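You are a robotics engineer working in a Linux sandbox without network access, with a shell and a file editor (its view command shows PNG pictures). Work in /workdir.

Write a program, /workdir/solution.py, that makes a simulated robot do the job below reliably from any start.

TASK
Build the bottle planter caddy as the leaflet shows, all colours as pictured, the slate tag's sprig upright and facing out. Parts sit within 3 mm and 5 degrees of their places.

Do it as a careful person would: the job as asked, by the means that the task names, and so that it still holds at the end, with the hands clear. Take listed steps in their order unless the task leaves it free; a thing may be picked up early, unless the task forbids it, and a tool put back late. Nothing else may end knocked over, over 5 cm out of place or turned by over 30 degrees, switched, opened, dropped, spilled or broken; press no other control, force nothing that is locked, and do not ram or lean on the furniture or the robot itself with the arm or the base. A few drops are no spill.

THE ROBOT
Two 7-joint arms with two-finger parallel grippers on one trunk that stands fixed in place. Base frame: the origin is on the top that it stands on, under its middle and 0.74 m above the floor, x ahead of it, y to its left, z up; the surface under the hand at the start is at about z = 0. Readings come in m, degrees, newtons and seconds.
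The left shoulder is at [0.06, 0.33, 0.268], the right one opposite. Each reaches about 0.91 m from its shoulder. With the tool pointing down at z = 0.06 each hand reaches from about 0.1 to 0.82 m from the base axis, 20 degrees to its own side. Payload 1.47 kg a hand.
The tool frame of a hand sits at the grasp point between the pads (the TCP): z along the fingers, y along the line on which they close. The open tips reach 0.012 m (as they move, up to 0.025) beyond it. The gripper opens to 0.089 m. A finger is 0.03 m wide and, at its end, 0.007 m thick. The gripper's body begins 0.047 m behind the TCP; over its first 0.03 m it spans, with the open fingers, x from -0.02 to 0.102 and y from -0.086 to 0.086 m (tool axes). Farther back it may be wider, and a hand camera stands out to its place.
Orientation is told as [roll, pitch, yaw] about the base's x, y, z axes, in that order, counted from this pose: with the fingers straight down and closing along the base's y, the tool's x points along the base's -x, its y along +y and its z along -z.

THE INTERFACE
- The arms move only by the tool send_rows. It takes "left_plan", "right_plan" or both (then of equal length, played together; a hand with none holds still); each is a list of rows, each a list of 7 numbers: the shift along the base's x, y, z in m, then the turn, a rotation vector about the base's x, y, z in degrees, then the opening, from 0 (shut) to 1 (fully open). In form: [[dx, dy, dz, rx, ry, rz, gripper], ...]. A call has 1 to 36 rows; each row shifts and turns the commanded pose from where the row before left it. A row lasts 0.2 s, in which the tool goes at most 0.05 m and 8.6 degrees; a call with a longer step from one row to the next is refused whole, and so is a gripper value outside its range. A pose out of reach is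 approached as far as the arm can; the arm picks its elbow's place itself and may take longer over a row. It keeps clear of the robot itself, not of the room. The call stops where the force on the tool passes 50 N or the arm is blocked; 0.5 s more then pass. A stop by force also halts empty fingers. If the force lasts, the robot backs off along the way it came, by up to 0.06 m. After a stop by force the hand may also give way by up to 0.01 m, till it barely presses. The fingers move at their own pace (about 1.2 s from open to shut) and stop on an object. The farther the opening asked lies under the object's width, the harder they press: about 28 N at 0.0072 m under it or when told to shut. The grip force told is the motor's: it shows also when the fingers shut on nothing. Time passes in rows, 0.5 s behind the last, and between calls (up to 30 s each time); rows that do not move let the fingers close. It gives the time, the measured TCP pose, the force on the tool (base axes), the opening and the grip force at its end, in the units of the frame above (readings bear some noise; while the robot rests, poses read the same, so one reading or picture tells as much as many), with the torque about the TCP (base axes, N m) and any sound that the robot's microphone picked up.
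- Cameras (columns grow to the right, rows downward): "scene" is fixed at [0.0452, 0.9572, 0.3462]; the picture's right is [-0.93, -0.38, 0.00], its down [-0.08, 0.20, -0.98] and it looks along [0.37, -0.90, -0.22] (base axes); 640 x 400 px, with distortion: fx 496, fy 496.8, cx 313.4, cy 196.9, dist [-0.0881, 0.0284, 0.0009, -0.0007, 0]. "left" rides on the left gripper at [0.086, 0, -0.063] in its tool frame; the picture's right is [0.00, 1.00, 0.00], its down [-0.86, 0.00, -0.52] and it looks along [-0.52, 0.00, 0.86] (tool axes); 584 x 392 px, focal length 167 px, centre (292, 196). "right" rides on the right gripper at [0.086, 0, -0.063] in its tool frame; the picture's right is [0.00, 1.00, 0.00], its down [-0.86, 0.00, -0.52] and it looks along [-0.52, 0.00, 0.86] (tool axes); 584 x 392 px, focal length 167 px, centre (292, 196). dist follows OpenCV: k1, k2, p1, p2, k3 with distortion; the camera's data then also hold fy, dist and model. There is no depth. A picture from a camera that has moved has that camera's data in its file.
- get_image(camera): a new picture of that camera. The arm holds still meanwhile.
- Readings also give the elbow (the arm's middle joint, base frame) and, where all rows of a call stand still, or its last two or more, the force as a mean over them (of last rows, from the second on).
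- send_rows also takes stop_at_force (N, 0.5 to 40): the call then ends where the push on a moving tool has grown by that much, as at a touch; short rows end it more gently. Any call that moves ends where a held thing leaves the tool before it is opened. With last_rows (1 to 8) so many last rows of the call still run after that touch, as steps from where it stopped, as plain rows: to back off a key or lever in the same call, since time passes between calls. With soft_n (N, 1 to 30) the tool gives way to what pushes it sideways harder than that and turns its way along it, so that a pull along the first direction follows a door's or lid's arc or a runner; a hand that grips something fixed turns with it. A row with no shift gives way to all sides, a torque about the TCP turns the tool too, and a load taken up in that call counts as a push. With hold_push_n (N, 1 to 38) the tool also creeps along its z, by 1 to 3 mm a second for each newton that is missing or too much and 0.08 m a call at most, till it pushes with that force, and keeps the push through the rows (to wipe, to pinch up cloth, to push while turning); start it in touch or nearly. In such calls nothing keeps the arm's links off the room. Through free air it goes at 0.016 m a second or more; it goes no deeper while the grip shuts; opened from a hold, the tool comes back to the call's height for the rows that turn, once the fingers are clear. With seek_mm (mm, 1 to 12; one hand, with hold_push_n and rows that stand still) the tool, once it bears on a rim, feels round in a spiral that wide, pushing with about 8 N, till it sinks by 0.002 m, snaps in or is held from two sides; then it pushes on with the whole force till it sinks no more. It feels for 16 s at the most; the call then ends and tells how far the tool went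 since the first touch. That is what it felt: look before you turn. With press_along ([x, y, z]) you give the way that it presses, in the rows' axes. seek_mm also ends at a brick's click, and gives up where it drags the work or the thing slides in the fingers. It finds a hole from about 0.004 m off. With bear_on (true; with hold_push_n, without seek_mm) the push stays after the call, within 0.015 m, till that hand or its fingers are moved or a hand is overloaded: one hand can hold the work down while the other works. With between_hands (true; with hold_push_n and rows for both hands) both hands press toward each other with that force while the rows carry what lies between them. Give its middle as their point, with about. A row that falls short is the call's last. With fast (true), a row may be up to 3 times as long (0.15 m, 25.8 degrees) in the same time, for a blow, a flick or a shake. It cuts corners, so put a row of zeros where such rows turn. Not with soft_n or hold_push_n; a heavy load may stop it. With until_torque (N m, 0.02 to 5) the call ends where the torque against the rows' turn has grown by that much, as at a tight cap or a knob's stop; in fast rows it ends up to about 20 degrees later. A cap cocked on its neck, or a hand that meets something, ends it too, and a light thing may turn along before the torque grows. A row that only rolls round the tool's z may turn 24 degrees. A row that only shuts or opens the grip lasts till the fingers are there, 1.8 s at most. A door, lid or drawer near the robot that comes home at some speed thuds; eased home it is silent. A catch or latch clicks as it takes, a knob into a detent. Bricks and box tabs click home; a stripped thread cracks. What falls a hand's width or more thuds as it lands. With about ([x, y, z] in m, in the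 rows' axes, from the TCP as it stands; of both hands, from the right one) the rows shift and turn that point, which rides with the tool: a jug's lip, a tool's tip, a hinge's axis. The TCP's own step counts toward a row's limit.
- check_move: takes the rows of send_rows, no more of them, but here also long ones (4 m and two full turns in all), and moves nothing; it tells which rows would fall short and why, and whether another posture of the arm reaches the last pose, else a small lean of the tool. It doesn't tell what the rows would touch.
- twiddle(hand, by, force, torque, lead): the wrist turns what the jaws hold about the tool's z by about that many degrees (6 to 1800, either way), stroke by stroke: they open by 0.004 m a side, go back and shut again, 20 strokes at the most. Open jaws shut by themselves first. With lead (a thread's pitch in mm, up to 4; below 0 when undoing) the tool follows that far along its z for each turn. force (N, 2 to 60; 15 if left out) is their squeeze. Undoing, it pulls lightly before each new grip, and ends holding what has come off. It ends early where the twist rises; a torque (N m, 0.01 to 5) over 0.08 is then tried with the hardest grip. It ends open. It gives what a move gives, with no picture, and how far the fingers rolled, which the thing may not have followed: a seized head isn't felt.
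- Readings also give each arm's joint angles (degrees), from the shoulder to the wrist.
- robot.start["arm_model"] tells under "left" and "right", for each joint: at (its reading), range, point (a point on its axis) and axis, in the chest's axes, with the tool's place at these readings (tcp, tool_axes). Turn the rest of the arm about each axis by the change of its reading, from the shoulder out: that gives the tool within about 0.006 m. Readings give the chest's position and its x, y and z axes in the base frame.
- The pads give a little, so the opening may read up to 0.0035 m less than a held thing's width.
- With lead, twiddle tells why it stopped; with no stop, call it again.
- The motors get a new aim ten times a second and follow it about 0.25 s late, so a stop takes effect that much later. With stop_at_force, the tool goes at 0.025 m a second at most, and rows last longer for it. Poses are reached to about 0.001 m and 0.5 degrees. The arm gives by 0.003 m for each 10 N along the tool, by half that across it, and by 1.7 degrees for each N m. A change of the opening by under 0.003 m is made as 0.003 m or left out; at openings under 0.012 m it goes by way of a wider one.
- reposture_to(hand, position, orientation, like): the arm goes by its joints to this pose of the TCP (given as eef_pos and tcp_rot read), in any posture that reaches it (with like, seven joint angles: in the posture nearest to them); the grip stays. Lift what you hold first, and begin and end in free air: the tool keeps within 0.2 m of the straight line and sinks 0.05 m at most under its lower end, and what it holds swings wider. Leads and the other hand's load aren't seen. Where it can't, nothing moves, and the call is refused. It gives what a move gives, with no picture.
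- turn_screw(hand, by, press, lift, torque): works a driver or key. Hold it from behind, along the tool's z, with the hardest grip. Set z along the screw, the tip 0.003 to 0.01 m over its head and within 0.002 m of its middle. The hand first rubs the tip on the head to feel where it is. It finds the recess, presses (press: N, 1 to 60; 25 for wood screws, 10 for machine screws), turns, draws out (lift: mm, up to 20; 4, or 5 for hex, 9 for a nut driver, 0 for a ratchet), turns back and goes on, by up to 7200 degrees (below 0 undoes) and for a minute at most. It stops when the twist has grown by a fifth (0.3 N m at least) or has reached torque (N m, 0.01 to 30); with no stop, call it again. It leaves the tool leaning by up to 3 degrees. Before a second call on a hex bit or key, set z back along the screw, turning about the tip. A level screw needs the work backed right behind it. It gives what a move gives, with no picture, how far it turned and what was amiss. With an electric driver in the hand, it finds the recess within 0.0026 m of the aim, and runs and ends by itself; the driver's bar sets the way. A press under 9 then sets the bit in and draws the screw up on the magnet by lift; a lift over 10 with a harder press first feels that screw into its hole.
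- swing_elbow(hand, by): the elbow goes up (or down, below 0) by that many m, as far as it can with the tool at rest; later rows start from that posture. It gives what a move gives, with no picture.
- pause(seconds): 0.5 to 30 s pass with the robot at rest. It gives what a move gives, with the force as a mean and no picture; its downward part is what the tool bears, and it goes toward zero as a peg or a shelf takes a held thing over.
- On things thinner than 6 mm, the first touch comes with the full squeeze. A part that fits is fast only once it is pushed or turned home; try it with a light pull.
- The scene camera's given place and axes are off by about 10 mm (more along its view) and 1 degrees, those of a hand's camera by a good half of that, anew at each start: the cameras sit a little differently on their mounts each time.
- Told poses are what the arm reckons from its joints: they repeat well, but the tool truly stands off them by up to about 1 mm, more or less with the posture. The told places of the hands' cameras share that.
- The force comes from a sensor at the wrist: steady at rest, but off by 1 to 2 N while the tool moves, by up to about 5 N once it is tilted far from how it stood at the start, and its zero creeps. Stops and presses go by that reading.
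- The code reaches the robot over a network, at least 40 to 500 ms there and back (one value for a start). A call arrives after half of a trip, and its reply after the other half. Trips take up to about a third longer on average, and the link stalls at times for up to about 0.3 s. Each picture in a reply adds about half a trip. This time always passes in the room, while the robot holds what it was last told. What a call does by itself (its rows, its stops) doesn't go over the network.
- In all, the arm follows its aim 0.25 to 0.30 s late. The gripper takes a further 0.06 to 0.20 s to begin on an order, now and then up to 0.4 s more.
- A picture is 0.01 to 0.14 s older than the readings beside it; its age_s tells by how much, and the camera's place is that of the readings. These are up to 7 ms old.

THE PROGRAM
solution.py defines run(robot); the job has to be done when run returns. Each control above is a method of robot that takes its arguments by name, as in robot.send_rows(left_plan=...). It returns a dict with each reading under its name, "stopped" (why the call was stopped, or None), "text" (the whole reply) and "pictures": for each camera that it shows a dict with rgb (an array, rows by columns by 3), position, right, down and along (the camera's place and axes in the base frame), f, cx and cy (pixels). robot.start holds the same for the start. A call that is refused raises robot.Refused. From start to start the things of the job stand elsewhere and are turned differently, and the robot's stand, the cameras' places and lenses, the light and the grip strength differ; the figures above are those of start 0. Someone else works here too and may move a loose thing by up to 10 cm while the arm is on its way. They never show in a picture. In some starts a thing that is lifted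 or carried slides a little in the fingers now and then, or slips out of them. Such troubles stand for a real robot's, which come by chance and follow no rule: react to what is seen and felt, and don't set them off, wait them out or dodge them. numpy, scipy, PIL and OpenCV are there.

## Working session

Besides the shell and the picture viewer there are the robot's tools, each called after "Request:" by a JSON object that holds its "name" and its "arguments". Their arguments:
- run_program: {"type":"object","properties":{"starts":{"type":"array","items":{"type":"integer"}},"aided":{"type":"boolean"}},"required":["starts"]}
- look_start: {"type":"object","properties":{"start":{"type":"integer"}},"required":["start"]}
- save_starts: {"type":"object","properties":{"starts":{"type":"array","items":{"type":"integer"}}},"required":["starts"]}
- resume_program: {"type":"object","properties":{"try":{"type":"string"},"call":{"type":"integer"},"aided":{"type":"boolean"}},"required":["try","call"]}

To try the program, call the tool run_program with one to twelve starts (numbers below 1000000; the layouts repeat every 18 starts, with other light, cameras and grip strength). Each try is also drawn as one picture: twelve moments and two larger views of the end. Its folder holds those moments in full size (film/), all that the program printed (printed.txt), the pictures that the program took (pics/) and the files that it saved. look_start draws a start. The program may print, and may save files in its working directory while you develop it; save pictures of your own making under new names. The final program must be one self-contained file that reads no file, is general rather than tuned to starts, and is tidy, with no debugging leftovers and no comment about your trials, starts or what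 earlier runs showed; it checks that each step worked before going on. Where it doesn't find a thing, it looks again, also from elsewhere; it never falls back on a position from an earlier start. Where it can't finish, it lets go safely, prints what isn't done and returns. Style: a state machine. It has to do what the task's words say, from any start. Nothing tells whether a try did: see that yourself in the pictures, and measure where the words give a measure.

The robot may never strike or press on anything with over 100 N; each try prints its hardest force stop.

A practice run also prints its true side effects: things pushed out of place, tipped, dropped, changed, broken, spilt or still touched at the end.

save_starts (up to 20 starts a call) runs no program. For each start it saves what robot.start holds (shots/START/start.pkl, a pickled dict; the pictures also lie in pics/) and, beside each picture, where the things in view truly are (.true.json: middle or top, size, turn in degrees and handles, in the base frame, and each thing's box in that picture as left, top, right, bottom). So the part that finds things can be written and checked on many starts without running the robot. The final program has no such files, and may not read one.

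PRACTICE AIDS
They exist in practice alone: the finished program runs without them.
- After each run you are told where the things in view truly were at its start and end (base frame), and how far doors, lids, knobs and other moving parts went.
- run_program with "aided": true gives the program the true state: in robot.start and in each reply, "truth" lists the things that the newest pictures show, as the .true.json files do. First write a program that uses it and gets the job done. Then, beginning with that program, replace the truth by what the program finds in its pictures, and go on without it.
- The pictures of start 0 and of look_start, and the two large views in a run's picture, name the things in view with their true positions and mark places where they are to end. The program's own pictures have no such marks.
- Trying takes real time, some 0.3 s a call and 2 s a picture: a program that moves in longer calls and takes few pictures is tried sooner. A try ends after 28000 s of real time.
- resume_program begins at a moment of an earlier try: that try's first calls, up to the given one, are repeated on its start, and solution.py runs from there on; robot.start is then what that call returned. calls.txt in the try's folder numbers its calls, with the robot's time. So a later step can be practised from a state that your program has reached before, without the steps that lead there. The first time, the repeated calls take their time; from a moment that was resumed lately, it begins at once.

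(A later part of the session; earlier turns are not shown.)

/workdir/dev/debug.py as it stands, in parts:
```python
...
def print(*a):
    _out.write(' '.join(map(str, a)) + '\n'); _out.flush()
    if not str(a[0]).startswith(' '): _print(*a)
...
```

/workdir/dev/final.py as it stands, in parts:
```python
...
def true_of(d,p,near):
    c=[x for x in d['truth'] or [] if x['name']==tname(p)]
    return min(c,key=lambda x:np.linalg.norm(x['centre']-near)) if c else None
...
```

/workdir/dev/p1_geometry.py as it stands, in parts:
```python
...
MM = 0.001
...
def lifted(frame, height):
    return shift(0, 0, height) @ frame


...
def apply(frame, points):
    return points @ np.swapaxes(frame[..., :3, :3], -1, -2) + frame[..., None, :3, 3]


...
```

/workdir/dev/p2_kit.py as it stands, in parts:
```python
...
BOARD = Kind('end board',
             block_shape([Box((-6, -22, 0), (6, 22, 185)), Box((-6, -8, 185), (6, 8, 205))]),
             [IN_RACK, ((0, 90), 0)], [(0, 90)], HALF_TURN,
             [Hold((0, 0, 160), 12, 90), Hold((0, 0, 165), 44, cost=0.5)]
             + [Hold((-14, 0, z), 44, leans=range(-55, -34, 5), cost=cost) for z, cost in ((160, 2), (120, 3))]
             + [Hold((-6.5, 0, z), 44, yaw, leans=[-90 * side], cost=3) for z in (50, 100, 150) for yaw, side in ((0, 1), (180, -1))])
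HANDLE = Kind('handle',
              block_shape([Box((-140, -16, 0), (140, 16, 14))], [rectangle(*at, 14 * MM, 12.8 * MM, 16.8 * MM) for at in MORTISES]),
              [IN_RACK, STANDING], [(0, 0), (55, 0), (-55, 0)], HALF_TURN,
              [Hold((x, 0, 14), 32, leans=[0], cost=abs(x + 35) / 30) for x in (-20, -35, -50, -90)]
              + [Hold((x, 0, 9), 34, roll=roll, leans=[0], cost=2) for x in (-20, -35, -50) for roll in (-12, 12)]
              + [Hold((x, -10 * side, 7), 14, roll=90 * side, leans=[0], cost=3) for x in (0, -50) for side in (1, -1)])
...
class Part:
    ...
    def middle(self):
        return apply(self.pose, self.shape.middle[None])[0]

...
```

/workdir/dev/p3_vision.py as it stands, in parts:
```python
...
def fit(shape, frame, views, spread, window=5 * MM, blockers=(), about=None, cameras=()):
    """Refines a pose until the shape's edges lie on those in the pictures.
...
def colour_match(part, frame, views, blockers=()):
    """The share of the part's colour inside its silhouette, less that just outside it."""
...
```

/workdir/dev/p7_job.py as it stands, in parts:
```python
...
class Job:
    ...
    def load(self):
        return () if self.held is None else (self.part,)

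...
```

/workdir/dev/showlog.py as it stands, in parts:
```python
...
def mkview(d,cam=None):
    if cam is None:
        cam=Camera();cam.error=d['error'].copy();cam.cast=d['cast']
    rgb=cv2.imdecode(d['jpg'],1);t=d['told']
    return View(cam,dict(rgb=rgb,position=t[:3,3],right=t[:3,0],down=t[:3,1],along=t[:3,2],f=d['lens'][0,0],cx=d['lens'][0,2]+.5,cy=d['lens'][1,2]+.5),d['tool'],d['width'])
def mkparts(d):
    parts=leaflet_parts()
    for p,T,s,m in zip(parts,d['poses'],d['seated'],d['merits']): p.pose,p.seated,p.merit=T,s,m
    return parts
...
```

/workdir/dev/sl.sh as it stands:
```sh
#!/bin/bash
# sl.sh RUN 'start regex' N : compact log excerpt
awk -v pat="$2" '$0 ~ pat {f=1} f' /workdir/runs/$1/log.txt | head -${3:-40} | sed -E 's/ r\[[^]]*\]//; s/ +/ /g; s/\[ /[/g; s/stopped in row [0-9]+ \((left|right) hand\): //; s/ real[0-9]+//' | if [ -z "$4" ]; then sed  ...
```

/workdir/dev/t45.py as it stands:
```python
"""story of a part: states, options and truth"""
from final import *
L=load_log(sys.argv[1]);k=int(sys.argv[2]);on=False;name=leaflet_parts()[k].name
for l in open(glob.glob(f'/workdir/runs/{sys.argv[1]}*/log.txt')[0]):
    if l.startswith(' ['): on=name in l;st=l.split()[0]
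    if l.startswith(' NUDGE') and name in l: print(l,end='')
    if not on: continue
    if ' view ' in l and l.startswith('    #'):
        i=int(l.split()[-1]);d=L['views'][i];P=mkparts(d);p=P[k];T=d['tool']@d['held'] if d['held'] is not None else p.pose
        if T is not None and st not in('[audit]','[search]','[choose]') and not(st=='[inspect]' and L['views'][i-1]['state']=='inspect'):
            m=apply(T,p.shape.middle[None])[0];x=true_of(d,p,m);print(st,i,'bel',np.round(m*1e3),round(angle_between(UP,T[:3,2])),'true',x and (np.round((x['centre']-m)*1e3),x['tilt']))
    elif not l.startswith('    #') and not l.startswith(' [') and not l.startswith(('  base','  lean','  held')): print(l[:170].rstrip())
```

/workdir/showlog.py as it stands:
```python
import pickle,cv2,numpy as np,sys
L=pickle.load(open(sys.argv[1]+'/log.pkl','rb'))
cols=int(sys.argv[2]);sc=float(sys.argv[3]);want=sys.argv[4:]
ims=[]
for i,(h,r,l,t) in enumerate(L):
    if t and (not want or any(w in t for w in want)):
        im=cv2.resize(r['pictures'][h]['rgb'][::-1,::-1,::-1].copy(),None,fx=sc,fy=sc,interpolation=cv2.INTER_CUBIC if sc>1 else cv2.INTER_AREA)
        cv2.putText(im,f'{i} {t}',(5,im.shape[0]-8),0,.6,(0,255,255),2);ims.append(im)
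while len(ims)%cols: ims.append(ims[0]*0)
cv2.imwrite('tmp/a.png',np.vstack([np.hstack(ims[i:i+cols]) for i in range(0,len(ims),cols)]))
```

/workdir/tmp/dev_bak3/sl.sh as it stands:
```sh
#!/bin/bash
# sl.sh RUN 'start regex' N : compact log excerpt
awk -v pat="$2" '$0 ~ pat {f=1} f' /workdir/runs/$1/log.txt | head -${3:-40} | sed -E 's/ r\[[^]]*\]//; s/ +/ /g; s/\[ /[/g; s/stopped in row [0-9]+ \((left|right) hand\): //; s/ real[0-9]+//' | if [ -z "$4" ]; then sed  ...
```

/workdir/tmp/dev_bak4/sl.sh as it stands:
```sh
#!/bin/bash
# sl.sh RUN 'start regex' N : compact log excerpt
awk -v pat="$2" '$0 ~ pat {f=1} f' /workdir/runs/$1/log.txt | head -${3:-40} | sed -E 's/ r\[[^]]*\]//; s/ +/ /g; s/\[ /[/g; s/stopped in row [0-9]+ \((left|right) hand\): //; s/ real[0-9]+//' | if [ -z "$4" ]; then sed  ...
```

Request:
{"name": "run_program", "arguments": {"starts": [76,77,78,79,80,81], "aided": true}}

```text
start 76: the program ran to its end; ended at 2224 s after 1294 calls; force stops 0; side effects: none; picture: runs/035_start76/film.png
truly, at the start (base frame, m): caddy base middle [0.187, 0.519, 0.017], turned 146.0 degrees; green bottle cup middle [0.381, 0.718, 0.035], turned -71.0 degrees; green bottle neck middle [0.504, 0.845, 0.04], turned -58.0 degrees; green succulent middle [0.532, 0.153, 0.031], turned -23.0 degrees; amber bottle cup middle [0.415, 0.904, 0.035], turned 40.0 degrees; amber bottle neck middle [0.224, 0.805, 0.04], turned -170.0 degrees; purple succulent middle [0.248, 0.33, 0.031], turned -53.0 degrees; blue bottle cup middle [0.135, 0.705, 0.035], turned -75.0 degrees; blue bottle neck middle [0.33, 0.91, 0.04], turned 103.0 degrees; yellow succulent middle [0.2, 0.19, 0.031], turned 104.0 degrees; end board middle [0.36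, 0.219, 0.115], turned 3.0 degrees; end board middle [0.43, 0.223, 0.115], turned 3.0 degrees; handle bar middle [0.418, 0.436, 0.019], turned -78.0 degrees; engraved slate tag middle [0.29, 0.216, 0.037], turned -87.0 degrees; green lantern pane middle [0.392, 0.092, 0.071], turned -90.0 degrees; blue lantern pane middle [0.342, 0.092, 0.071], turned -90.0 degrees
truly, at the end (base frame, m): caddy base middle [0.187, 0.519, 0.017], turned 146.0 degrees; green bottle cup middle [0.241, 0.473, 0.049], turned -83.0 degrees; green bottle neck middle [0.24, 0.473, 0.071], turned -61.0 degrees; green succulent middle [0.24, 0.473, 0.111], turned 45.0 degrees; amber bottle cup middle [0.182, 0.512, 0.049], turned 76.0 degrees; amber bottle neck middle [0.182, 0.512, 0.072], turned -165.0 degrees; purple succulent middle [0.182, 0.513, 0.111], turned -37.0 degrees; blue bottle cup middle [0.123, 0.551, 0.049], turned -118.0 degrees; blue bottle neck middle [0.123, 0.551, 0.071], turned 109.0 degrees; yellow succulent middle [0.123, 0.551, 0.111], turned 180.0 degrees; end board middle [0.36, 0.219, 0.115], turned 3.0 degrees; end board middle [0.43, 0.223, 0.115], turned 3.0 degrees; handle bar middle [0.418, 0.436, 0.019], turned -78.0 degrees; engraved slate tag middle [0.325, 0.309, 0.003], turned -31.0 degrees
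green succulent: it has left the fingers
purple succulent: it has left the fingers
slate tag: it has left the fingers
slate tag: no grip serves to fetch it and set it down
slate tag: no grip serves to fetch it and set it down
slate tag: no grip serves to fetch it and set it down
slate tag: no grip serves to fetch it and set it down
slate tag: no grip serves to fetch it and set it down
slate tag: no grip serves to fetch it and set it down
Not done: slate tag, left end board, right end board, handle.
sim 2223.9 MB 603 cpu 382 real 1732 views 284

start 77: the program ran to its end; ended at 1666 s after 1183 calls; force stops 0; side effects: none; picture: runs/035_start77/film.png
truly, at the start (base frame, m): caddy base middle [0.317, 0.118, 0.017], turned -94.0 degrees; green bottle cup middle [0.179, 0.28, 0.035], turned 157.0 degrees; green bottle neck middle [0.41, 0.492, 0.04], turned -62.0 degrees; green succulent middle [0.197, 0.037, 0.031], turned 97.0 degrees; amber bottle cup middle [0.198, 0.186, 0.035], turned 105.0 degrees; amber bottle neck middle [0.233, 0.446, 0.04], turned 115.0 degrees; purple succulent middle [0.24, -0.096, 0.031], turned -154.0 degrees; blue bottle cup middle [0.317, 0.528, 0.035], turned 0.0 degrees; blue bottle neck middle [0.527, 0.406, 0.04], turned -90.0 degrees; yellow succulent middle [0.435, -0.086, 0.031], turned 136.0 degrees; end board middle [0.365, -0.2, 0.115], turned 0.0 degrees; end board middle [0.435, -0.2, 0.115], turned 0.0 degrees; handle bar middle [0.457, 0.156, 0.019], turned -104.0 degrees; engraved slate tag middle [0.295, -0.2, 0.037], turned -90.0 degrees; red lantern pane middle [0.442, -0.308, 0.071], turned -90.0 degrees; green lantern pane middle [0.392, -0.308, 0.071], turned -90.0 degrees
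truly, at the end (base frame, m): caddy base middle [0.317, 0.118, 0.017], turned -94.0 degrees; green bottle cup middle [0.331, 0.186, 0.049], turned 153.0 degrees; green bottle neck middle [0.331, 0.186, 0.071], turned -116.0 degrees; green succulent middle [0.331, 0.186, 0.111], turned 132.0 degrees; amber bottle cup middle [0.325, 0.116, 0.049], turned 81.0 degrees; amber bottle neck middle [0.325, 0.116, 0.071], turned 39.0 degrees; purple succulent middle [0.325, 0.116, 0.111], turned 43.0 degrees; blue bottle cup middle [0.32, 0.046, 0.049], turned -85.0 degrees; blue bottle neck middle [0.32, 0.046, 0.071], turned -152.0 degrees; yellow succulent middle [0.32, 0.046, 0.111], turned 161.0 degrees; end board middle [0.326, 0.239, 0.117], turned 86.0 degrees; end board middle [0.307, -0.004, 0.117], turned 86.0 degrees; handle bar middle [0.317, 0.118, 0.207], turned -94.0 degrees; engraved slate tag middle [0.278, 0.12, 0.039], turned -94.0 degrees; grooved post middle [0.392, -0.72, 0.075], turned -90.0 degrees
truly, parts that move: door lever turns from 0 (shut) to 40 (open) degrees: -0 at the start, -0 to -0 on the way, -0 at the end
blue cup: it has left the fingers
purple succulent: it has left the fingers
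purple succulent: it leans
slate tag: it has left the fingers
The caddy is built.
sim 1665.5 MB 600 cpu 196 real 1427 views 242

start 78: the program ran to its end; ended at 2043 s after 1173 calls; force stops 0; side effects: none; picture: runs/035_start78/film.png
truly, at the start (base frame, m): caddy base middle [0.221, 0.543, 0.017], turned -12.0 degrees; green bottle cup middle [0.315, 0.702, 0.035], turned 94.0 degrees; green bottle neck middle [0.358, 0.91, 0.04], turned -139.0 degrees; green succulent middle [0.11, 0.166, 0.031], turned -91.0 degrees; amber bottle cup middle [0.465, 0.729, 0.035], turned -97.0 degrees; amber bottle neck middle [0.154, 0.836, 0.04], turned 179.0 degrees; purple succulent middle [0.243, 0.379, 0.031], turned -136.0 degrees; blue bottle cup middle [0.116, 0.681, 0.035], turned 29.0 degrees; blue bottle neck middle [0.454, 0.9, 0.04], turned -131.0 degrees; yellow succulent middle [0.342, 0.328, 0.031], turned -70.0 degrees; end board middle [0.365, 0.2, 0.115], turned 0.0 degrees; end board middle [0.435, 0.2, 0.115], turned 0.0 degrees; handle bar middle [0.428, 0.515, 0.019], turned -81.0 degrees; engraved slate tag middle [0.295, 0.2, 0.037], turned -90.0 degrees; red lantern pane middle [0.442, 0.092, 0.071], turned -90.0 degrees; green lantern pane middle [0.392, 0.092, 0.071], turned -90.0 degrees
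truly, at the end (base frame, m): caddy base middle [0.206, 0.584, 0.017], turned 2.0 degrees; green bottle neck middle [0.136, 0.59, 0.072], turned -126.0 degrees; green succulent middle [0.136, 0.59, 0.111], turned 51.0 degrees; amber bottle neck middle [0.207, 0.592, 0.071], turned -31.0 degrees; purple succulent middle [0.206, 0.592, 0.111], turned -94.0 degrees; blue bottle cup middle [0.276, 0.595, 0.049], turned -9.0 degrees; blue bottle neck middle [0.276, 0.594, 0.071], turned -139.0 degrees; yellow succulent middle [0.276, 0.595, 0.111], turned 18.0 degrees; end board middle [0.328, 0.588, 0.117], turned 2.0 degrees; end board middle [0.084, 0.58, 0.117], turned -178.0 degrees; handle bar middle [0.206, 0.584, 0.207], turned 2.0 degrees
amber neck: it has left the fingers
yellow succulent: it has left the fingers
slate tag: it has left the fingers
left end board: it is not where it was
The caddy is built.
sim 2042.2 MB 607 cpu 296 real 1697 views 242

start 79: the program ran to its end; ended at 2790 s after 2170 calls; force stops 0; side effects: none; picture: runs/035_start79/film.png
truly, at the start (base frame, m): caddy base middle [0.31, 0.21, 0.017], turned -90.0 degrees; green bottle cup middle [0.172, 0.197, 0.035], turned 32.0 degrees; green bottle neck middle [0.25, 0.632, 0.04], turned 147.0 degrees; green succulent middle [0.442, 0.001, 0.031], turned -60.0 degrees; amber bottle cup middle [0.366, 0.405, 0.035], turned -75.0 degrees; amber bottle neck middle [0.527, 0.509, 0.04], turned -159.0 degrees; purple succulent middle [0.537, -0.119, 0.031], turned -153.0 degrees; blue bottle cup middle [0.265, 0.443, 0.035], turned -160.0 degrees; blue bottle neck middle [0.181, 0.384, 0.04], turned -4.0 degrees; yellow succulent middle [0.343, 0.005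, 0.031], turned 41.0 degrees; end board middle [0.365, -0.1, 0.115], turned 0.0 degrees; end board middle [0.435, -0.1, 0.115], turned 0.0 degrees; handle bar middle [0.445, 0.2, 0.019], turned -87.0 degrees; engraved slate tag middle [0.295, -0.1, 0.037], turned -90.0 degrees; green lantern pane middle [0.392, -0.208, 0.071], turned -90.0 degrees; blue lantern pane middle [0.342, -0.208, 0.071], turned -90.0 degrees
truly, at the end (base frame, m): caddy base middle [0.31, 0.21, 0.017], turned -90.0 degrees; green bottle cup middle [0.317, 0.279, 0.049], turned -148.0 degrees; green bottle neck middle [0.317, 0.279, 0.071], turned 77.0 degrees; green succulent middle [0.318, 0.28, 0.111], turned -30.0 degrees; amber bottle cup middle [0.318, 0.21, 0.049], turned -95.0 degrees; amber bottle neck middle [0.318, 0.21, 0.071], turned 152.0 degrees; purple succulent middle [0.319, 0.209, 0.111], turned -138.0 degrees; blue bottle cup middle [0.318, 0.139, 0.049], turned -152.0 degrees; blue bottle neck middle [0.318, 0.139, 0.072], turned -74.0 degrees; yellow succulent middle [0.318, 0.139, 0.111], turned 52.0 degrees; end board middle [0.31, 0.332, 0.117], turned 90.0 degrees; end board middle [0.31, 0.088, 0.117], turned -90.0 degrees; handle bar middle [0.31, 0.21, 0.207], turned -90.0 degrees; engraved slate tag middle [0.271, 0.21, 0.039], turned -90.0 degrees
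truly, parts that move: door lever turns from 0 (shut) to 40 (open) degrees: -0 at the start, -0 to -0 on the way, -0 at the end
green cup: it has left the fingers
blue cup: it has left the fingers
purple succulent: the fingers shut to 0.038 m
purple succulent: it is not where it was
right end board: it does not go in
right end board: it does not go in
right end board: it does not go in
right end board: it does not go in
right end board: it does not go in
right end board: it does not go in
right end board: it does not go in
right end board: it does not go in
handle: it has left the fingers
The caddy is built.
sim 2789.8 MB 602 cpu 386 real 2674 views 480

start 80: the program ran to its end; ended at 1778 s after 993 calls; force stops 0; side effects: none; picture: runs/035_start80/film.png
truly, at the start (base frame, m): caddy base middle [0.307, 0.017, 0.017], turned -92.0 degrees; green bottle cup middle [0.178, 0.018, 0.035], turned 122.0 degrees; green bottle neck middle [0.283, 0.407, 0.04], turned -173.0 degrees; green succulent middle [0.186, -0.174, 0.031], turned 19.0 degrees; amber bottle cup middle [0.394, 0.209, 0.035], turned -81.0 degrees; amber bottle neck middle [0.182, 0.149, 0.04], turned -157.0 degrees; purple succulent middle [0.527, -0.314, 0.031], turned 150.0 degrees; blue bottle cup middle [0.056, 0.211, 0.035], turned -176.0 degrees; blue bottle neck middle [0.546, 0.269, 0.04], turned -24.0 degrees; yellow succulent middle [0.152, -0.082, 0.031], turned -79.0 degrees; end board middle [0.345, -0.284, 0.115], turned -4.0 degrees; end board middle [0.414, -0.289, 0.115], turned -4.0 degrees; handle bar middle [0.429, 0.019, 0.019], turned -94.0 degrees; engraved slate tag middle [0.275, -0.279, 0.037], turned -94.0 degrees; red lantern pane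 middle [0.442, -0.408, 0.071], turned -90.0 degrees; green lantern pane middle [0.392, -0.408, 0.071], turned -90.0 degrees
truly, at the end (base frame, m): caddy base middle [0.307, 0.017, 0.017], turned -92.0 degrees; green bottle cup middle [0.318, 0.087, 0.049], turned 150.0 degrees; green bottle neck middle [0.318, 0.087, 0.071], turned 126.0 degrees; green succulent middle [0.318, 0.087, 0.111], turned 27.0 degrees; amber bottle cup middle [0.316, 0.017, 0.049], turned -117.0 degrees; amber bottle neck middle [0.315, 0.018, 0.071], turned -70.0 degrees; purple succulent middle [0.315, 0.017, 0.111], turned 154.0 degrees; blue bottle cup middle [0.314, -0.053, 0.049], turned 84.0 degrees; blue bottle neck middle [0.314, -0.052, 0.072], turned -34.0 degrees; yellow succulent middle [0.314, -0.053, 0.111], turned -101.0 degrees; end board middle [0.303, -0.104, 0.117], turned 88.0 degrees; end board middle [0.311, 0.139, 0.117], turned 88.0 degrees; handle bar middle [0.308, 0.017, 0.207], turned -92.0 degrees; engraved slate tag middle [0.268, 0.019, 0.039], turned -92.0 degrees
truly, parts that move: door lever turns from 0 (shut) to 40 (open) degrees: -0 at the start, -0 to -0 on the way, -0 at the end
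amber cup: it is not where it was
blue cup: it has left the fingers
blue cup: no way to set it down as it is held
blue cup: no way to set it down as it is held
blue cup: no way to set it down as it is held
blue cup: no way to set it down as it is held
blue cup: no way to set it down as it is held
blue cup: no way to set it down as it is held
blue cup: no way to set it down as it is held
blue cup: no way to set it down as it is held
blue neck: it has left the fingers
purple succulent: it has left the fingers
The caddy is built.
sim 1778.1 MB 603 cpu 264 real 1494 views 195

start 81: the program ran to its end; ended at 1411 s after 897 calls; force stops 0; side effects: none; picture: runs/035_start81/film.png
truly, at the start (base frame, m): caddy base middle [0.31, 0.11, 0.017], turned -90.0 degrees; green bottle cup middle [0.408, 0.327, 0.035], turned -87.0 degrees; green bottle neck middle [0.288, 0.489, 0.04], turned -178.0 degrees; green succulent middle [0.414, -0.074, 0.031], turned -141.0 degrees; amber bottle cup middle [0.428, 0.524, 0.035], turned 48.0 degrees; amber bottle neck middle [0.198, 0.372, 0.04], turned 165.0 degrees; purple succulent middle [0.204, 0.019, 0.031], turned -89.0 degrees; blue bottle cup middle [0.176, 0.134, 0.035], turned 97.0 degrees; blue bottle neck middle [0.193, 0.239, 0.04], turned -174.0 degrees; yellow succulent middle [0.155, -0.095, 0.031], turned 134.0 degrees; end board middle [0.365, -0.2, 0.115], turned 0.0 degrees; end board middle [0.435, -0.2, 0.115], turned 0.0 degrees; handle bar middle [0.424, 0.132, 0.019], turned 82.0 degrees; engraved slate tag middle [0.295, -0.2, 0.037], turned -90.0 degrees; planter leaflet middle [0.618, 0.107, 0.133], turned -92.0 degrees; bottle neck rack middle [0.365, 0.42, 0.017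], turned -90.0 degrees
truly, at the end (base frame, m): caddy base middle [0.31, 0.11, 0.017], turned -90.0 degrees; green bottle cup middle [0.318, 0.18, 0.049], turned -116.0 degrees; green bottle neck middle [0.318, 0.18, 0.071], turned 111.0 degrees; green succulent middle [0.318, 0.18, 0.111], turned -122.0 degrees; amber bottle cup middle [0.318, 0.11, 0.049], turned -23.0 degrees; amber bottle neck middle [0.318, 0.11, 0.072], turned 105.0 degrees; purple succulent middle [0.318, 0.11, 0.111], turned -60.0 degrees; blue bottle cup middle [0.318, 0.04, 0.049], turned 106.0 degrees; blue bottle neck middle [0.318, 0.04, 0.071], turned 170.0 degrees; yellow succulent middle [0.318, 0.039, 0.111], turned -130.0 degrees; end board middle [0.31, 0.232, 0.117], turned 90.0 degrees; end board middle [0.31, -0.012, 0.117], turned 90.0 degrees; handle bar middle [0.31, 0.11, 0.207], turned 90.0 degrees; engraved slate tag middle [0.271, 0.109, 0.039], turned -90.0 degrees; grooved post middle [0.392, -0.72, 0.075], turned -90.0 degrees
truly, parts that move: door lever turns from 0 (shut) to 40 (open) degrees: -0 at the start, -0 to -0 on the way, -0 at the end
blue neck: it has left the fingers
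yellow succulent: the fingers shut to 0.038 m
yellow succulent: it is not where it was
handle: it has left the fingers
The caddy is built.
sim 1411.1 MB 601 cpu 142 real 1127 views 181
```

```bash
cd /workdir/dev; python3 final.py 035; W=150 ./sl.sh 035_start79 '.plan. right end' 100 | grep -v -E "check|F5 ->" | cut -c1-130 | head -70
```

```text
035_start76 c0.8/0 c0.7/0 c1.2/0 n1.2/1 n0.7/1 n1.2/1 s1.3/1 s0.8/4 s1.2/1
035_start77 c1.3/0 c1.4/0 c1.6/0 n1.3/0 n1.4/1 n1.6/1 s1.2/2 s1.4/1 s1.6/2 t1.0/0 e0.8/0 e1.1/0 h0.5/0
035_start78 c0.4/0 c0.4/0 c0.6/0 n0.4/1 n1.4/1 n0.7/1 s0.4/2 s0.6/1 s0.6/2 t0.8/0 e0.3/0 e0.6/0 h0.8/0
035_start79 c1.4/0 c0.1/0 c1.0/0 n1.3/0 n0.2/0 n1.0/1 s0.2/3 s1.6/1 s1.0/2 t0.1/0 e0.2/0 e0.3/0 h0.5/0
035_start80 c0.7/0 c0.9/0 c1.0/0 n0.6/0 n1.4/1 n1.6/0 s0.5/0 s0.6/2 s0.8/0 t0.8/0 e0.4/0 e1.3/0 h0.3/0
035_start81 c0.2/0 c0.1/0 c0.1/0 n0.2/0 n0.2/0 n0.2/0 s0.3/1 s0.3/1 s1.1/2 t1.0/0 e0.4/0 e0.3/0
 [plan] right end board t1493
 option left 0.3 open 0.028 [[570.0, -49.0, 188.0, 318.0, 0.0, -0.0], [346.0, -44.0, 189.0, 224.0, 0.0, -0.0]]
 [approach] right end board t1493
 #1070 t1498 l n13 d[125.3 -432.4 0. ] g89 -> p[435.2 -101. 271.5] w88.7 F[-0.1 -0.8 -0.4] 
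 #1071 reposture_to l -> p[435.2 -101. 271.2] 
 #1072 t1500 l n1 d[-0.6 0.8 -13.5] g89 -> p[434.4 -100.4 258.1] w88.7 F[0.1 -0.2 0. ] 
 #1073 view 205
 seen right end board 0.58 0.51 [0.4 0.4 -0.3]
 [grip] right end board t1500
 #1074 t1501 l n3 d[0.5 0.4 -10. ] g28 -> p[435.3 -100.1 248.5] w27.5 F[0. -0.3 0. ] 
 #1076 t1507 l n1 d[0. 0. 0.] g0 -> p[434.5 -100.2 187.2] w12.0 F[0.5 -0.1 0. ] 
 #1077 view 206
 #1078 t1509 l n9 d[-0.1 -0.2 87.5] g0 -> p[434.1 -99.4 274.4] w12.0 F[-0.1 0. -0.8] 
 [carry] right end board t1509
 #1081 t1511 l n2 d[0. -0. 40.3] g0 -> p[434.3 -100.3 315.3] w12.0 F[0. 0. -0.5] 
 #1082 t1514 l n14 d[-125.5 188.6 -0.6] g0 -> p[308.9 89.2 313.9] w12.0 F[0.4 -0.5 -0.3] 
 #1083 t1515 l n2 d[-0.1 -0.9 -39.2] g0 -> p[309.1 87.9 274.8] w12.0 F[0.1 -0.2 -0.7] 
 #1084 view 207
 held right end board [79 78 78 81 82 81 83 83 79] 0 [-2.4 0.1 -1.5 0. -0.3 0. ]
 base 0.72 [0.6 -1.3 -0. -0. 0. 0.2]
 [seat] right end board t1515
 #1086 t1519 l n16 d[0.1 0.3 -61.7] g0 F4 -> p[311.1 86.8 236.1] w12.0 F[-0.3 -0.3 0.3] touch; the commanded pose now lies on the 
 #1087 t1520 l n3 d[0. 0. 6.] g0 -> p[310.8 87.4 242.7] w12.0 F[0.1 -0.1 -0.9] 
 #1088 view 208
 held right end board [76 71 77 78 75 81 81 81 77] 8 [-1.6 -0.5 -1.4 0.2 0. -0. ]
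 base 0.76 [0.2 0.2 0. -0. 0. -0. ]
 #1092 t1530 l n36 d[-0. 0.3 -35.8] g0 F3 -> p[311.3 86.9 216.6] w12.0 F[-0.3 -0.4 0.3] touch; the commanded pose now lies on the 
 #1093 view 209
 held right end board [79 76 81 77 75 80 83 74 74] 0 [1.8 -0.1 -1.1 0.1 0.9 0.1]
 seated? 29.1 28.6
 #1094 t1531 l n3 d[0. 0. 6.] g0 -> p[311.9 86.8 222.3] w12.0 F[-0.6 -0.4 -0.8] 
 #1095 view 210
 held right end board [74 75 80 80 78 78 78 78 79] 8 [3. -0.5 -0.5 0.2 1.6 0. ]
 base 0.78 [0.2 0.2 -0. -0. 0. -0. ]
 #1100 t1538 l n36 d[0.4 -0. -35.1] g0 F3 -> p[310.5 87.9 216.3] w12.0 F[0. -0.1 0.4] touch; the commanded pose now lies on the ro
 #1101 view 211
 held right end board [73 73 72 73 75 76 76 76 75] 8 [2.5 -1.5 -0.7 0.5 1.5 -0. ]
 seated? 28.3 27.9
 #1102 t1539 l n3 d[0. 0. 6.] g0 -> p[310.3 88.6 222.2] w12.0 F[0.5 -0.1 -0.7] 
 #1103 view 212
 held right end board [72 73 75 74 74 72 77 75 76] 8 [3.1 -0.7 -1. 0.3 1.7 0.1]
 base 0.76 [-0.1 -0.1 0. 0. -0. 0.1]
 #1108 t1545 l n36 d[-0.7 -0.4 -36. ] g0 F3 -> p[313.9 87.8 216.6] w12.0 F[0.3 -0.3 0.6] touch; the commanded pose now lies on the
 #1109 view 213
 held right end board [71 72 73 75 77 75 78 79 74] 8 [2.8 -0.7 -0.9 0.3 1.6 0. ]
 seated? 28.8 28.4
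 #1110 t1546 l n3 d[0. 0. 6.] g0 -> p[313.7 88. 222.4] w12.0 F[0.2 0. -0.6] 
 #1111 view 214
 held right end board [70 70 73 71 73 76 80 78 76] 8 [3.4 -0.5 -1.2 0.2 1.9 0. ]
 base 0.77 [-0.1 0.1 -0. -0. 0. -0. ]
 #1114 t1551 l n36 d[-0.3 -0.2 -35.9] g0 F3 -> p[312.6 86.7 216.6] w12.0 F[-0.3 -0.2 0.3] touch; the commanded pose now lies on th
 #1115 view 215
 held right end board [71 73 73 76 74 73 75 76 81] 8 [5.8 -1.5 -0.3 0.6 2.8 0. ]
 seated? 28.3 27.8
 #1116 t1552 l n3 d[0. 0. 6.] g0 -> p[312.6 86.9 223. ] w12.0 F[-0.1 0.3 -0.6] 
 #1117 view 216
 held right end board [72 69 72 72 71 72 74 76 79] 8 [6.8 -1.9 0.3 0.7 3.2 0. ]
 base 0.77 [0.1 0. -0. -0. 0. -0. ]
 #1122 t1558 l n36 d[0. 0.6 -35.1] g0 F3 -> p[313.3 88.1 216.5] w12.0 F[-0.2 -0.2 0.4] touch; the commanded pose now lies on the r
 #1123 view 217
 held right end board [67 67 69 68 69 67 71 70 79] 8 [9. -1.8 -0.1 0.7 4. 0. ]
 seated? 27.8 27.4
 #1124 t1560 l n3 d[0. 0. 6.] g0 -> p[313.5 88.4 222.6] w12.0 F[-0.6 -0.3 -0.9] 
 #1125 view 218
 held right end board [71 70 72 70 74 72 72 73 73] 8 [10.3 -1.4 0.6 0.6 4.5 0. ]
 base 0.76 [-0. -0.4 -0. -0. 0. 0.1]
 #1130 t1566 l n36 d[0. 0. -35.2] g0 F3 -> p[312.7 86.4 216.4] w12.0 F[-0.1 -0.2 0.7] touch; the commanded pose now lies on the ro
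 #1131 view 219
 held right end board [63 62 64 63 65 66 65 65 78] 8 [13.1 -2.5 0.2 0.9 5.5 -0. ]
 seated? 27.3 26.8
```

```bash
cd /workdir/dev; python3 t45.py 035_start79 12 | grep -v seated | cut -c1-120 | awk 'NR<14 || NR%25==0' ; python3 showlog.py 035_start79 2 1.1 206 207 208 209
```

```text
  option left 0.3 open 0.028 [[570.0, -49.0, 188.0, 318.0, 0.0, -0.0], [346.0, -44.0, 189.0, 224.0, 0.0, -0.0]]
[approach] 205 bel [ 435. -100.  115.] 0 true (array([ 0.,  0., -0.]), 0)
  seen right end board 0.58 0.51 [ 0.4  0.4 -0.3]
[grip] 206 bel [ 435. -100.  115.] 0 true (array([-0., -0., -0.]), 0)
[carry] 207 bel [309.  88. 203.] 0 true (array([  0.,   0., -28.]), 0)
[seat] 208 bel [309.  88. 172.] 0 true (array([  2.,   0., -29.]), 0)
[seat] 209 bel [309.  87. 146.] 0 true (array([  2.,  -0., -29.]), 0)
[seat] 210 bel [311.  87. 151.] 1 true (array([ -0.,   1., -29.]), 1)
[seat] 211 bel [308.  87. 145.] 0 true (array([  2.,   1., -28.]), 0)
[seat] 212 bel [307.  89. 151.] 0 true (array([  3.,  -1., -29.]), 0)
[seat] 213 bel [310.  88. 146.] 1 true (array([  1.,   0., -29.]), 1)
[seat] 214 bel [310.  88. 151.] 1 true (array([  1.,  -0., -28.]), 1)
[seat] 215 bel [310.  87. 146.] 0 true (array([  1.,   0., -29.]), 1)
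[seat] 227 bel [308.  87. 142.] 0 true (array([  2.,  -0., -25.]), 0)
[seat] 251 bel [307.  87. 142.] 0 true (array([ -0.,   1., -25.]), 2)
[seat] 275 bel [310.  86. 141.] 0 true (array([  2.,   1., -24.]), 1)
[seat] 299 bel [365. -99. 160.] 0 true (array([  0.,  -0., -22.]), 2)
[seat] 323 bel [ 436. -100.  137.] 0 true (array([  0.,   1., -22.]), 0)
right end board: it does not go in
[seat] 372 bel [ 369. -100.  134.] 0 true (array([ -2.,   2., -19.]), 2)
[seat] 396 bel [365. -98. 142.] 0 true (array([ -0.,  -2., -20.]), 1)
[seat] 420 bel [436. -99. 135.] 0 true (array([ -0.,   1., -20.]), 2)
```

View /workdir/tmp/a.png

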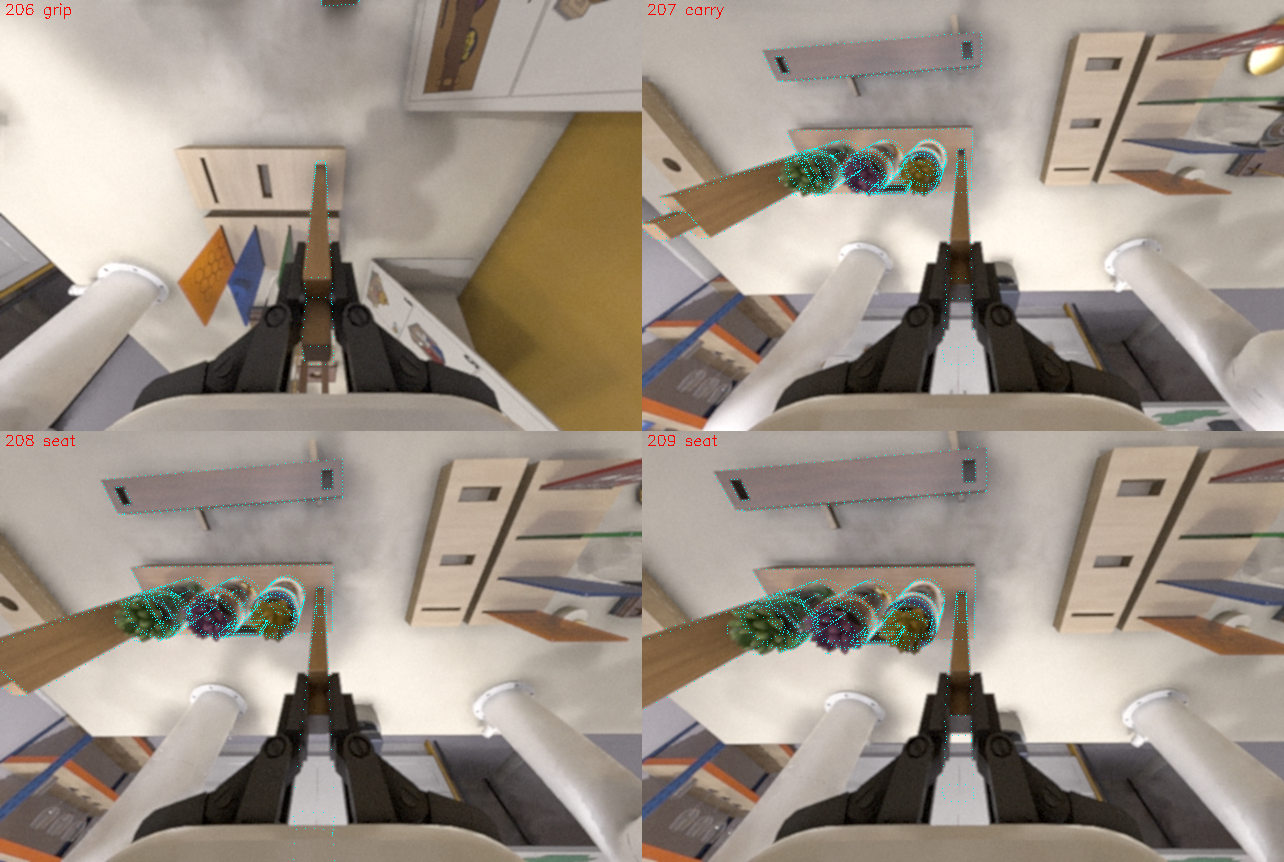

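```bash
cd /workdir/dev; cat showlog.py | head -40; cat > t46.py <<'EOF'
"""slide of held parts: edge support against edge + colour"""
from final import *
S=np.arange(0,37,3)*MM
for f in sorted(glob.glob('/workdir/runs/0[23]*/log.pkl')):
    run=f.split('/')[-2]
    if not sys.argv[1]<=run[:3]<=sys.argv[2]: continue
    L=pickle.load(open(f,'rb'));V=L['views'];gr=None
    for i,d in enumerate(V):
        if d['state']=='grip': gr=None;gi=i
        if d['state']=='carry' and d['held'] is not None and d['truth'] and gr is None:
            P=mkparts(d);p=P[d['part']];gr=d['held']
            if p.kind.funnel: continue
            T=d['tool']@gr;m=apply(T,p.shape.middle[None])[0];x=true_of(d,p,m)
            if not x: continue
            true=(m-x['centre'])[2]*1e3
            if p.kind is not BOARD and true<3: continue
            v=mkview(d);spread=(1.5,0.4,2,0.3,4 if p.kind is HANDLE else 1.5,0.3)
            fr,su=zip(*[fit(p.shape,lifted(T,-s),[v],spread,3*MM,about=d['tool']) for s in S]);su=np.nan_to_num(su)
            co=np.array([colour_match(p,g,[v]) for g in fr]);dist=np.array([np.linalg.norm((g-T)[:3,3]) for g in fr]);z=np.array([(T-g)[2,3]*1e3 for g in fr])
            a,b=np.argmax(su-4*dist),np.argmax(su+co-4*dist)
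            if abs(z[a]-true)>2.5 or abs(z[b]-true)>2.5 or true>3: print(run,i,p.name,'true %.0f edge %.0f both %.0f'%(true,z[a],z[b]),np.int32(co*100),flush=True)
            else: print('.',end='')
EOF
timeout 560 python3 t46.py 024 035
```

```text
"""showlog.py RUN cols scale idx... : montage of logged views with the believed poses drawn"""
import sys,pickle,cv2,numpy as np,glob
exec(''.join(open(f).read() for f in sorted(glob.glob('/workdir/dev/p[0-9]_*.py'))))
def load_log(run): return pickle.load(open((glob.glob(f'/workdir/runs/{run}/log.pkl')+glob.glob(f'/workdir/runs/{run}*/log.pkl'))[0],'rb'))
def mkview(d,cam=None):
    if cam is None:
        cam=Camera();cam.error=d['error'].copy();cam.cast=d['cast']
    rgb=cv2.imdecode(d['jpg'],1);t=d['told']
    return View(cam,dict(rgb=rgb,position=t[:3,3],right=t[:3,0],down=t[:3,1],along=t[:3,2],f=d['lens'][0,0],cx=d['lens'][0,2]+.5,cy=d['lens'][1,2]+.5),d['tool'],d['width'])
def mkparts(d):
    parts=leaflet_parts()
    for p,T,s,m in zip(parts,d['poses'],d['seated'],d['merits']): p.pose,p.seated,p.merit=T,s,m
    return parts
def picture(d,scale,marks=True,v=None,parts=None):
    v=v or mkview(d);im=cv2.resize(np.uint8(255*(v.rgb/255.)**0.75),None,fx=scale,fy=scale,interpolation=cv2.INTER_CUBIC)
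    for p in (parts or mkparts(d)) if marks else ():
        if p.pose is None: continue
        s=p.shape.outline(apply(inverse(p.pose),v.eye[None])[0]);px,z=v.project(apply(p.pose,s[:,:3]))
        for q in (px[z>.02]+.5)*scale-.5: cv2.circle(im,tuple(np.int32(np.rint(q))),0 if scale<1.5 else 1,(0,255,255),-1)
    return im
def montage(ims,cols):
    ims=list(ims)
    while len(ims)%cols: ims.append(ims[0]*0)
    cv2.imwrite('/workdir/tmp/a.png',np.vstack([np.hstack(ims[i:i+cols]) for i in range(0,len(ims),cols)])[...,::-1])
if __name__=='__main__':
    L=load_log(sys.argv[1]);ims=[]
    for a in sys.argv[4:]:
        d=L['views'][int(a.rstrip('n'))];im=picture(d,float(sys.argv[3]),not a.endswith('n'));cv2.putText(im,f"{a} {d['state']}",(4,14),0,.5,(255,0,0),1);ims.append(im)
    montage(ims,int(sys.argv[2]))
.025_start46 121 right end board true 1 edge 1 both 5 [56 57 62 55 53 52 50 51 56 58 59 62 64]
...025_start48 119 right end board true 0 edge 0 both 7 [43 43 56 56 50 49 48 47 46 47 54 54 56]
.025_start49 131 right end board true -0 edge 0 both 6 [46 49 52 45 44 42 42 40 46 48 51 52 52]
.025_start50 123 right end board true 1 edge 1 both 11 [43 43 45 52 52 47 47 46 45 45 43 49 50]
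.025_start51 118 right end board true -1 edge -0 both 6 [45 49 54 47 45 45 43 42 41 49 49 51 52]
026_start52 177 left end board true 8 edge 10 both 10 [50 50 57 60 61 67 66 60 59 58 56 54 53]
026_start52 183 right end board true -2 edge 1 both 7 [63 63 74 73 68 67 66 66 65 67 72 74 74]
.026_start53 113 right end board true -1 edge -0 both 5 [62 69 70 63 62 61 59 58 60 66 69 71 73]
...026_start55 115 right end board true -1 edge -0 both 6 [48 48 55 49 48 45 44 43 41 46 48 50 51]
.026_start56 133 right end board true -0 edge 1 both 8 [50 50 57 57 51 51 50 49 47 47 52 53 55]
026_start57 47 green cup true 6 edge 7 both 7 [34 36 38 38 36 18 16 15 14 13 13 11  9]
..027_start21 66 amber cup true 6 edge 8 both 8 [44 44 47 47 43 18 15 14 12 10  9  5  3]
.027_start52 225 right end board true -2 edge 0 both 7 [63 63 74 71 69 67 66 66 65 69 72 74 75]
.027_start56 234 right end board true -2 edge -0 both 6 [64 68 72 71 66 66 68 69 69 69 70 68 65]
...029_start21 88 right end board true 1 edge 0 both 6 [56 59 63 58 58 57 57 56 56 58 62 63 59]
029_start21 94 handle true 5 edge 7 both 7 [62 65 61 60 52 51 33 31 27 24 23 23 22]
.032_start58 121 right end board true -1 edge 0 both 5 [52 59 59 53 51 50 49 49 53 58 60 62 58]
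.032_start59 127 right end board true 4 edge 3 both 10 [32 34 37 40 38 34 33 34 39 42 43 45 47]
.032_start60 133 right end board true 0 edge 0 both 7 [59 63 68 68 62 61 62 61 62 65 70 71 74]
.032_start61 129 right end board true -1 edge 0 both 6 [60 62 67 62 61 58 57 56 61 63 64 66 68]
.032_start63 125 right end board true 0 edge 0 both 6 [56 62 61 57 56 55 55 53 56 62 64 66 65]
.034_start70 146 right end board true 1 edge -0 both 5 [49 55 55 50 50 50 49 49 55 58 57 60 62]
..034_start71 155 right end board true -0 edge 0 both 8 [48 48 55 57 49 48 47 45 46 50 54 56 58]
.......034_start75 139 right end board true -1 edge 0 both 7 [40 40 49 43 42 40 40 38 36 38 43 45 44]
035_start77 221 left end board true 9 edge 10 both 10 [53 55 60 61 61 66 69 56 54 53 53 51 50]
035_start77 229 right end board true 0 edge 1 both 9 [54 54 59 61 55 54 53 51 54 56 60 61 62]
.035_start78 231 right end board true -0 edge 1 both 6 [59 59 66 59 57 56 53 53 52 55 59 61 62]
.035_start79 207 right end board true 28 edge -1 both 28 [16 19 22 23 25 28 29 32 35 36 36 39 41]
035_start79 449 right end board true -0 edge 1 both 12 [46 47 53 58 59 54 53 53 52 52 51 51 60]
.035_start80 184 right end board true 1 edge -0 both 4 [57 65 65 57 56 55 54 53 56 62 64 66 64]
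.035_start81 163 right end board true -0 edge 0 both 6 [57 61 66 59 58 57 55 54 53 57 61 63 65]
```

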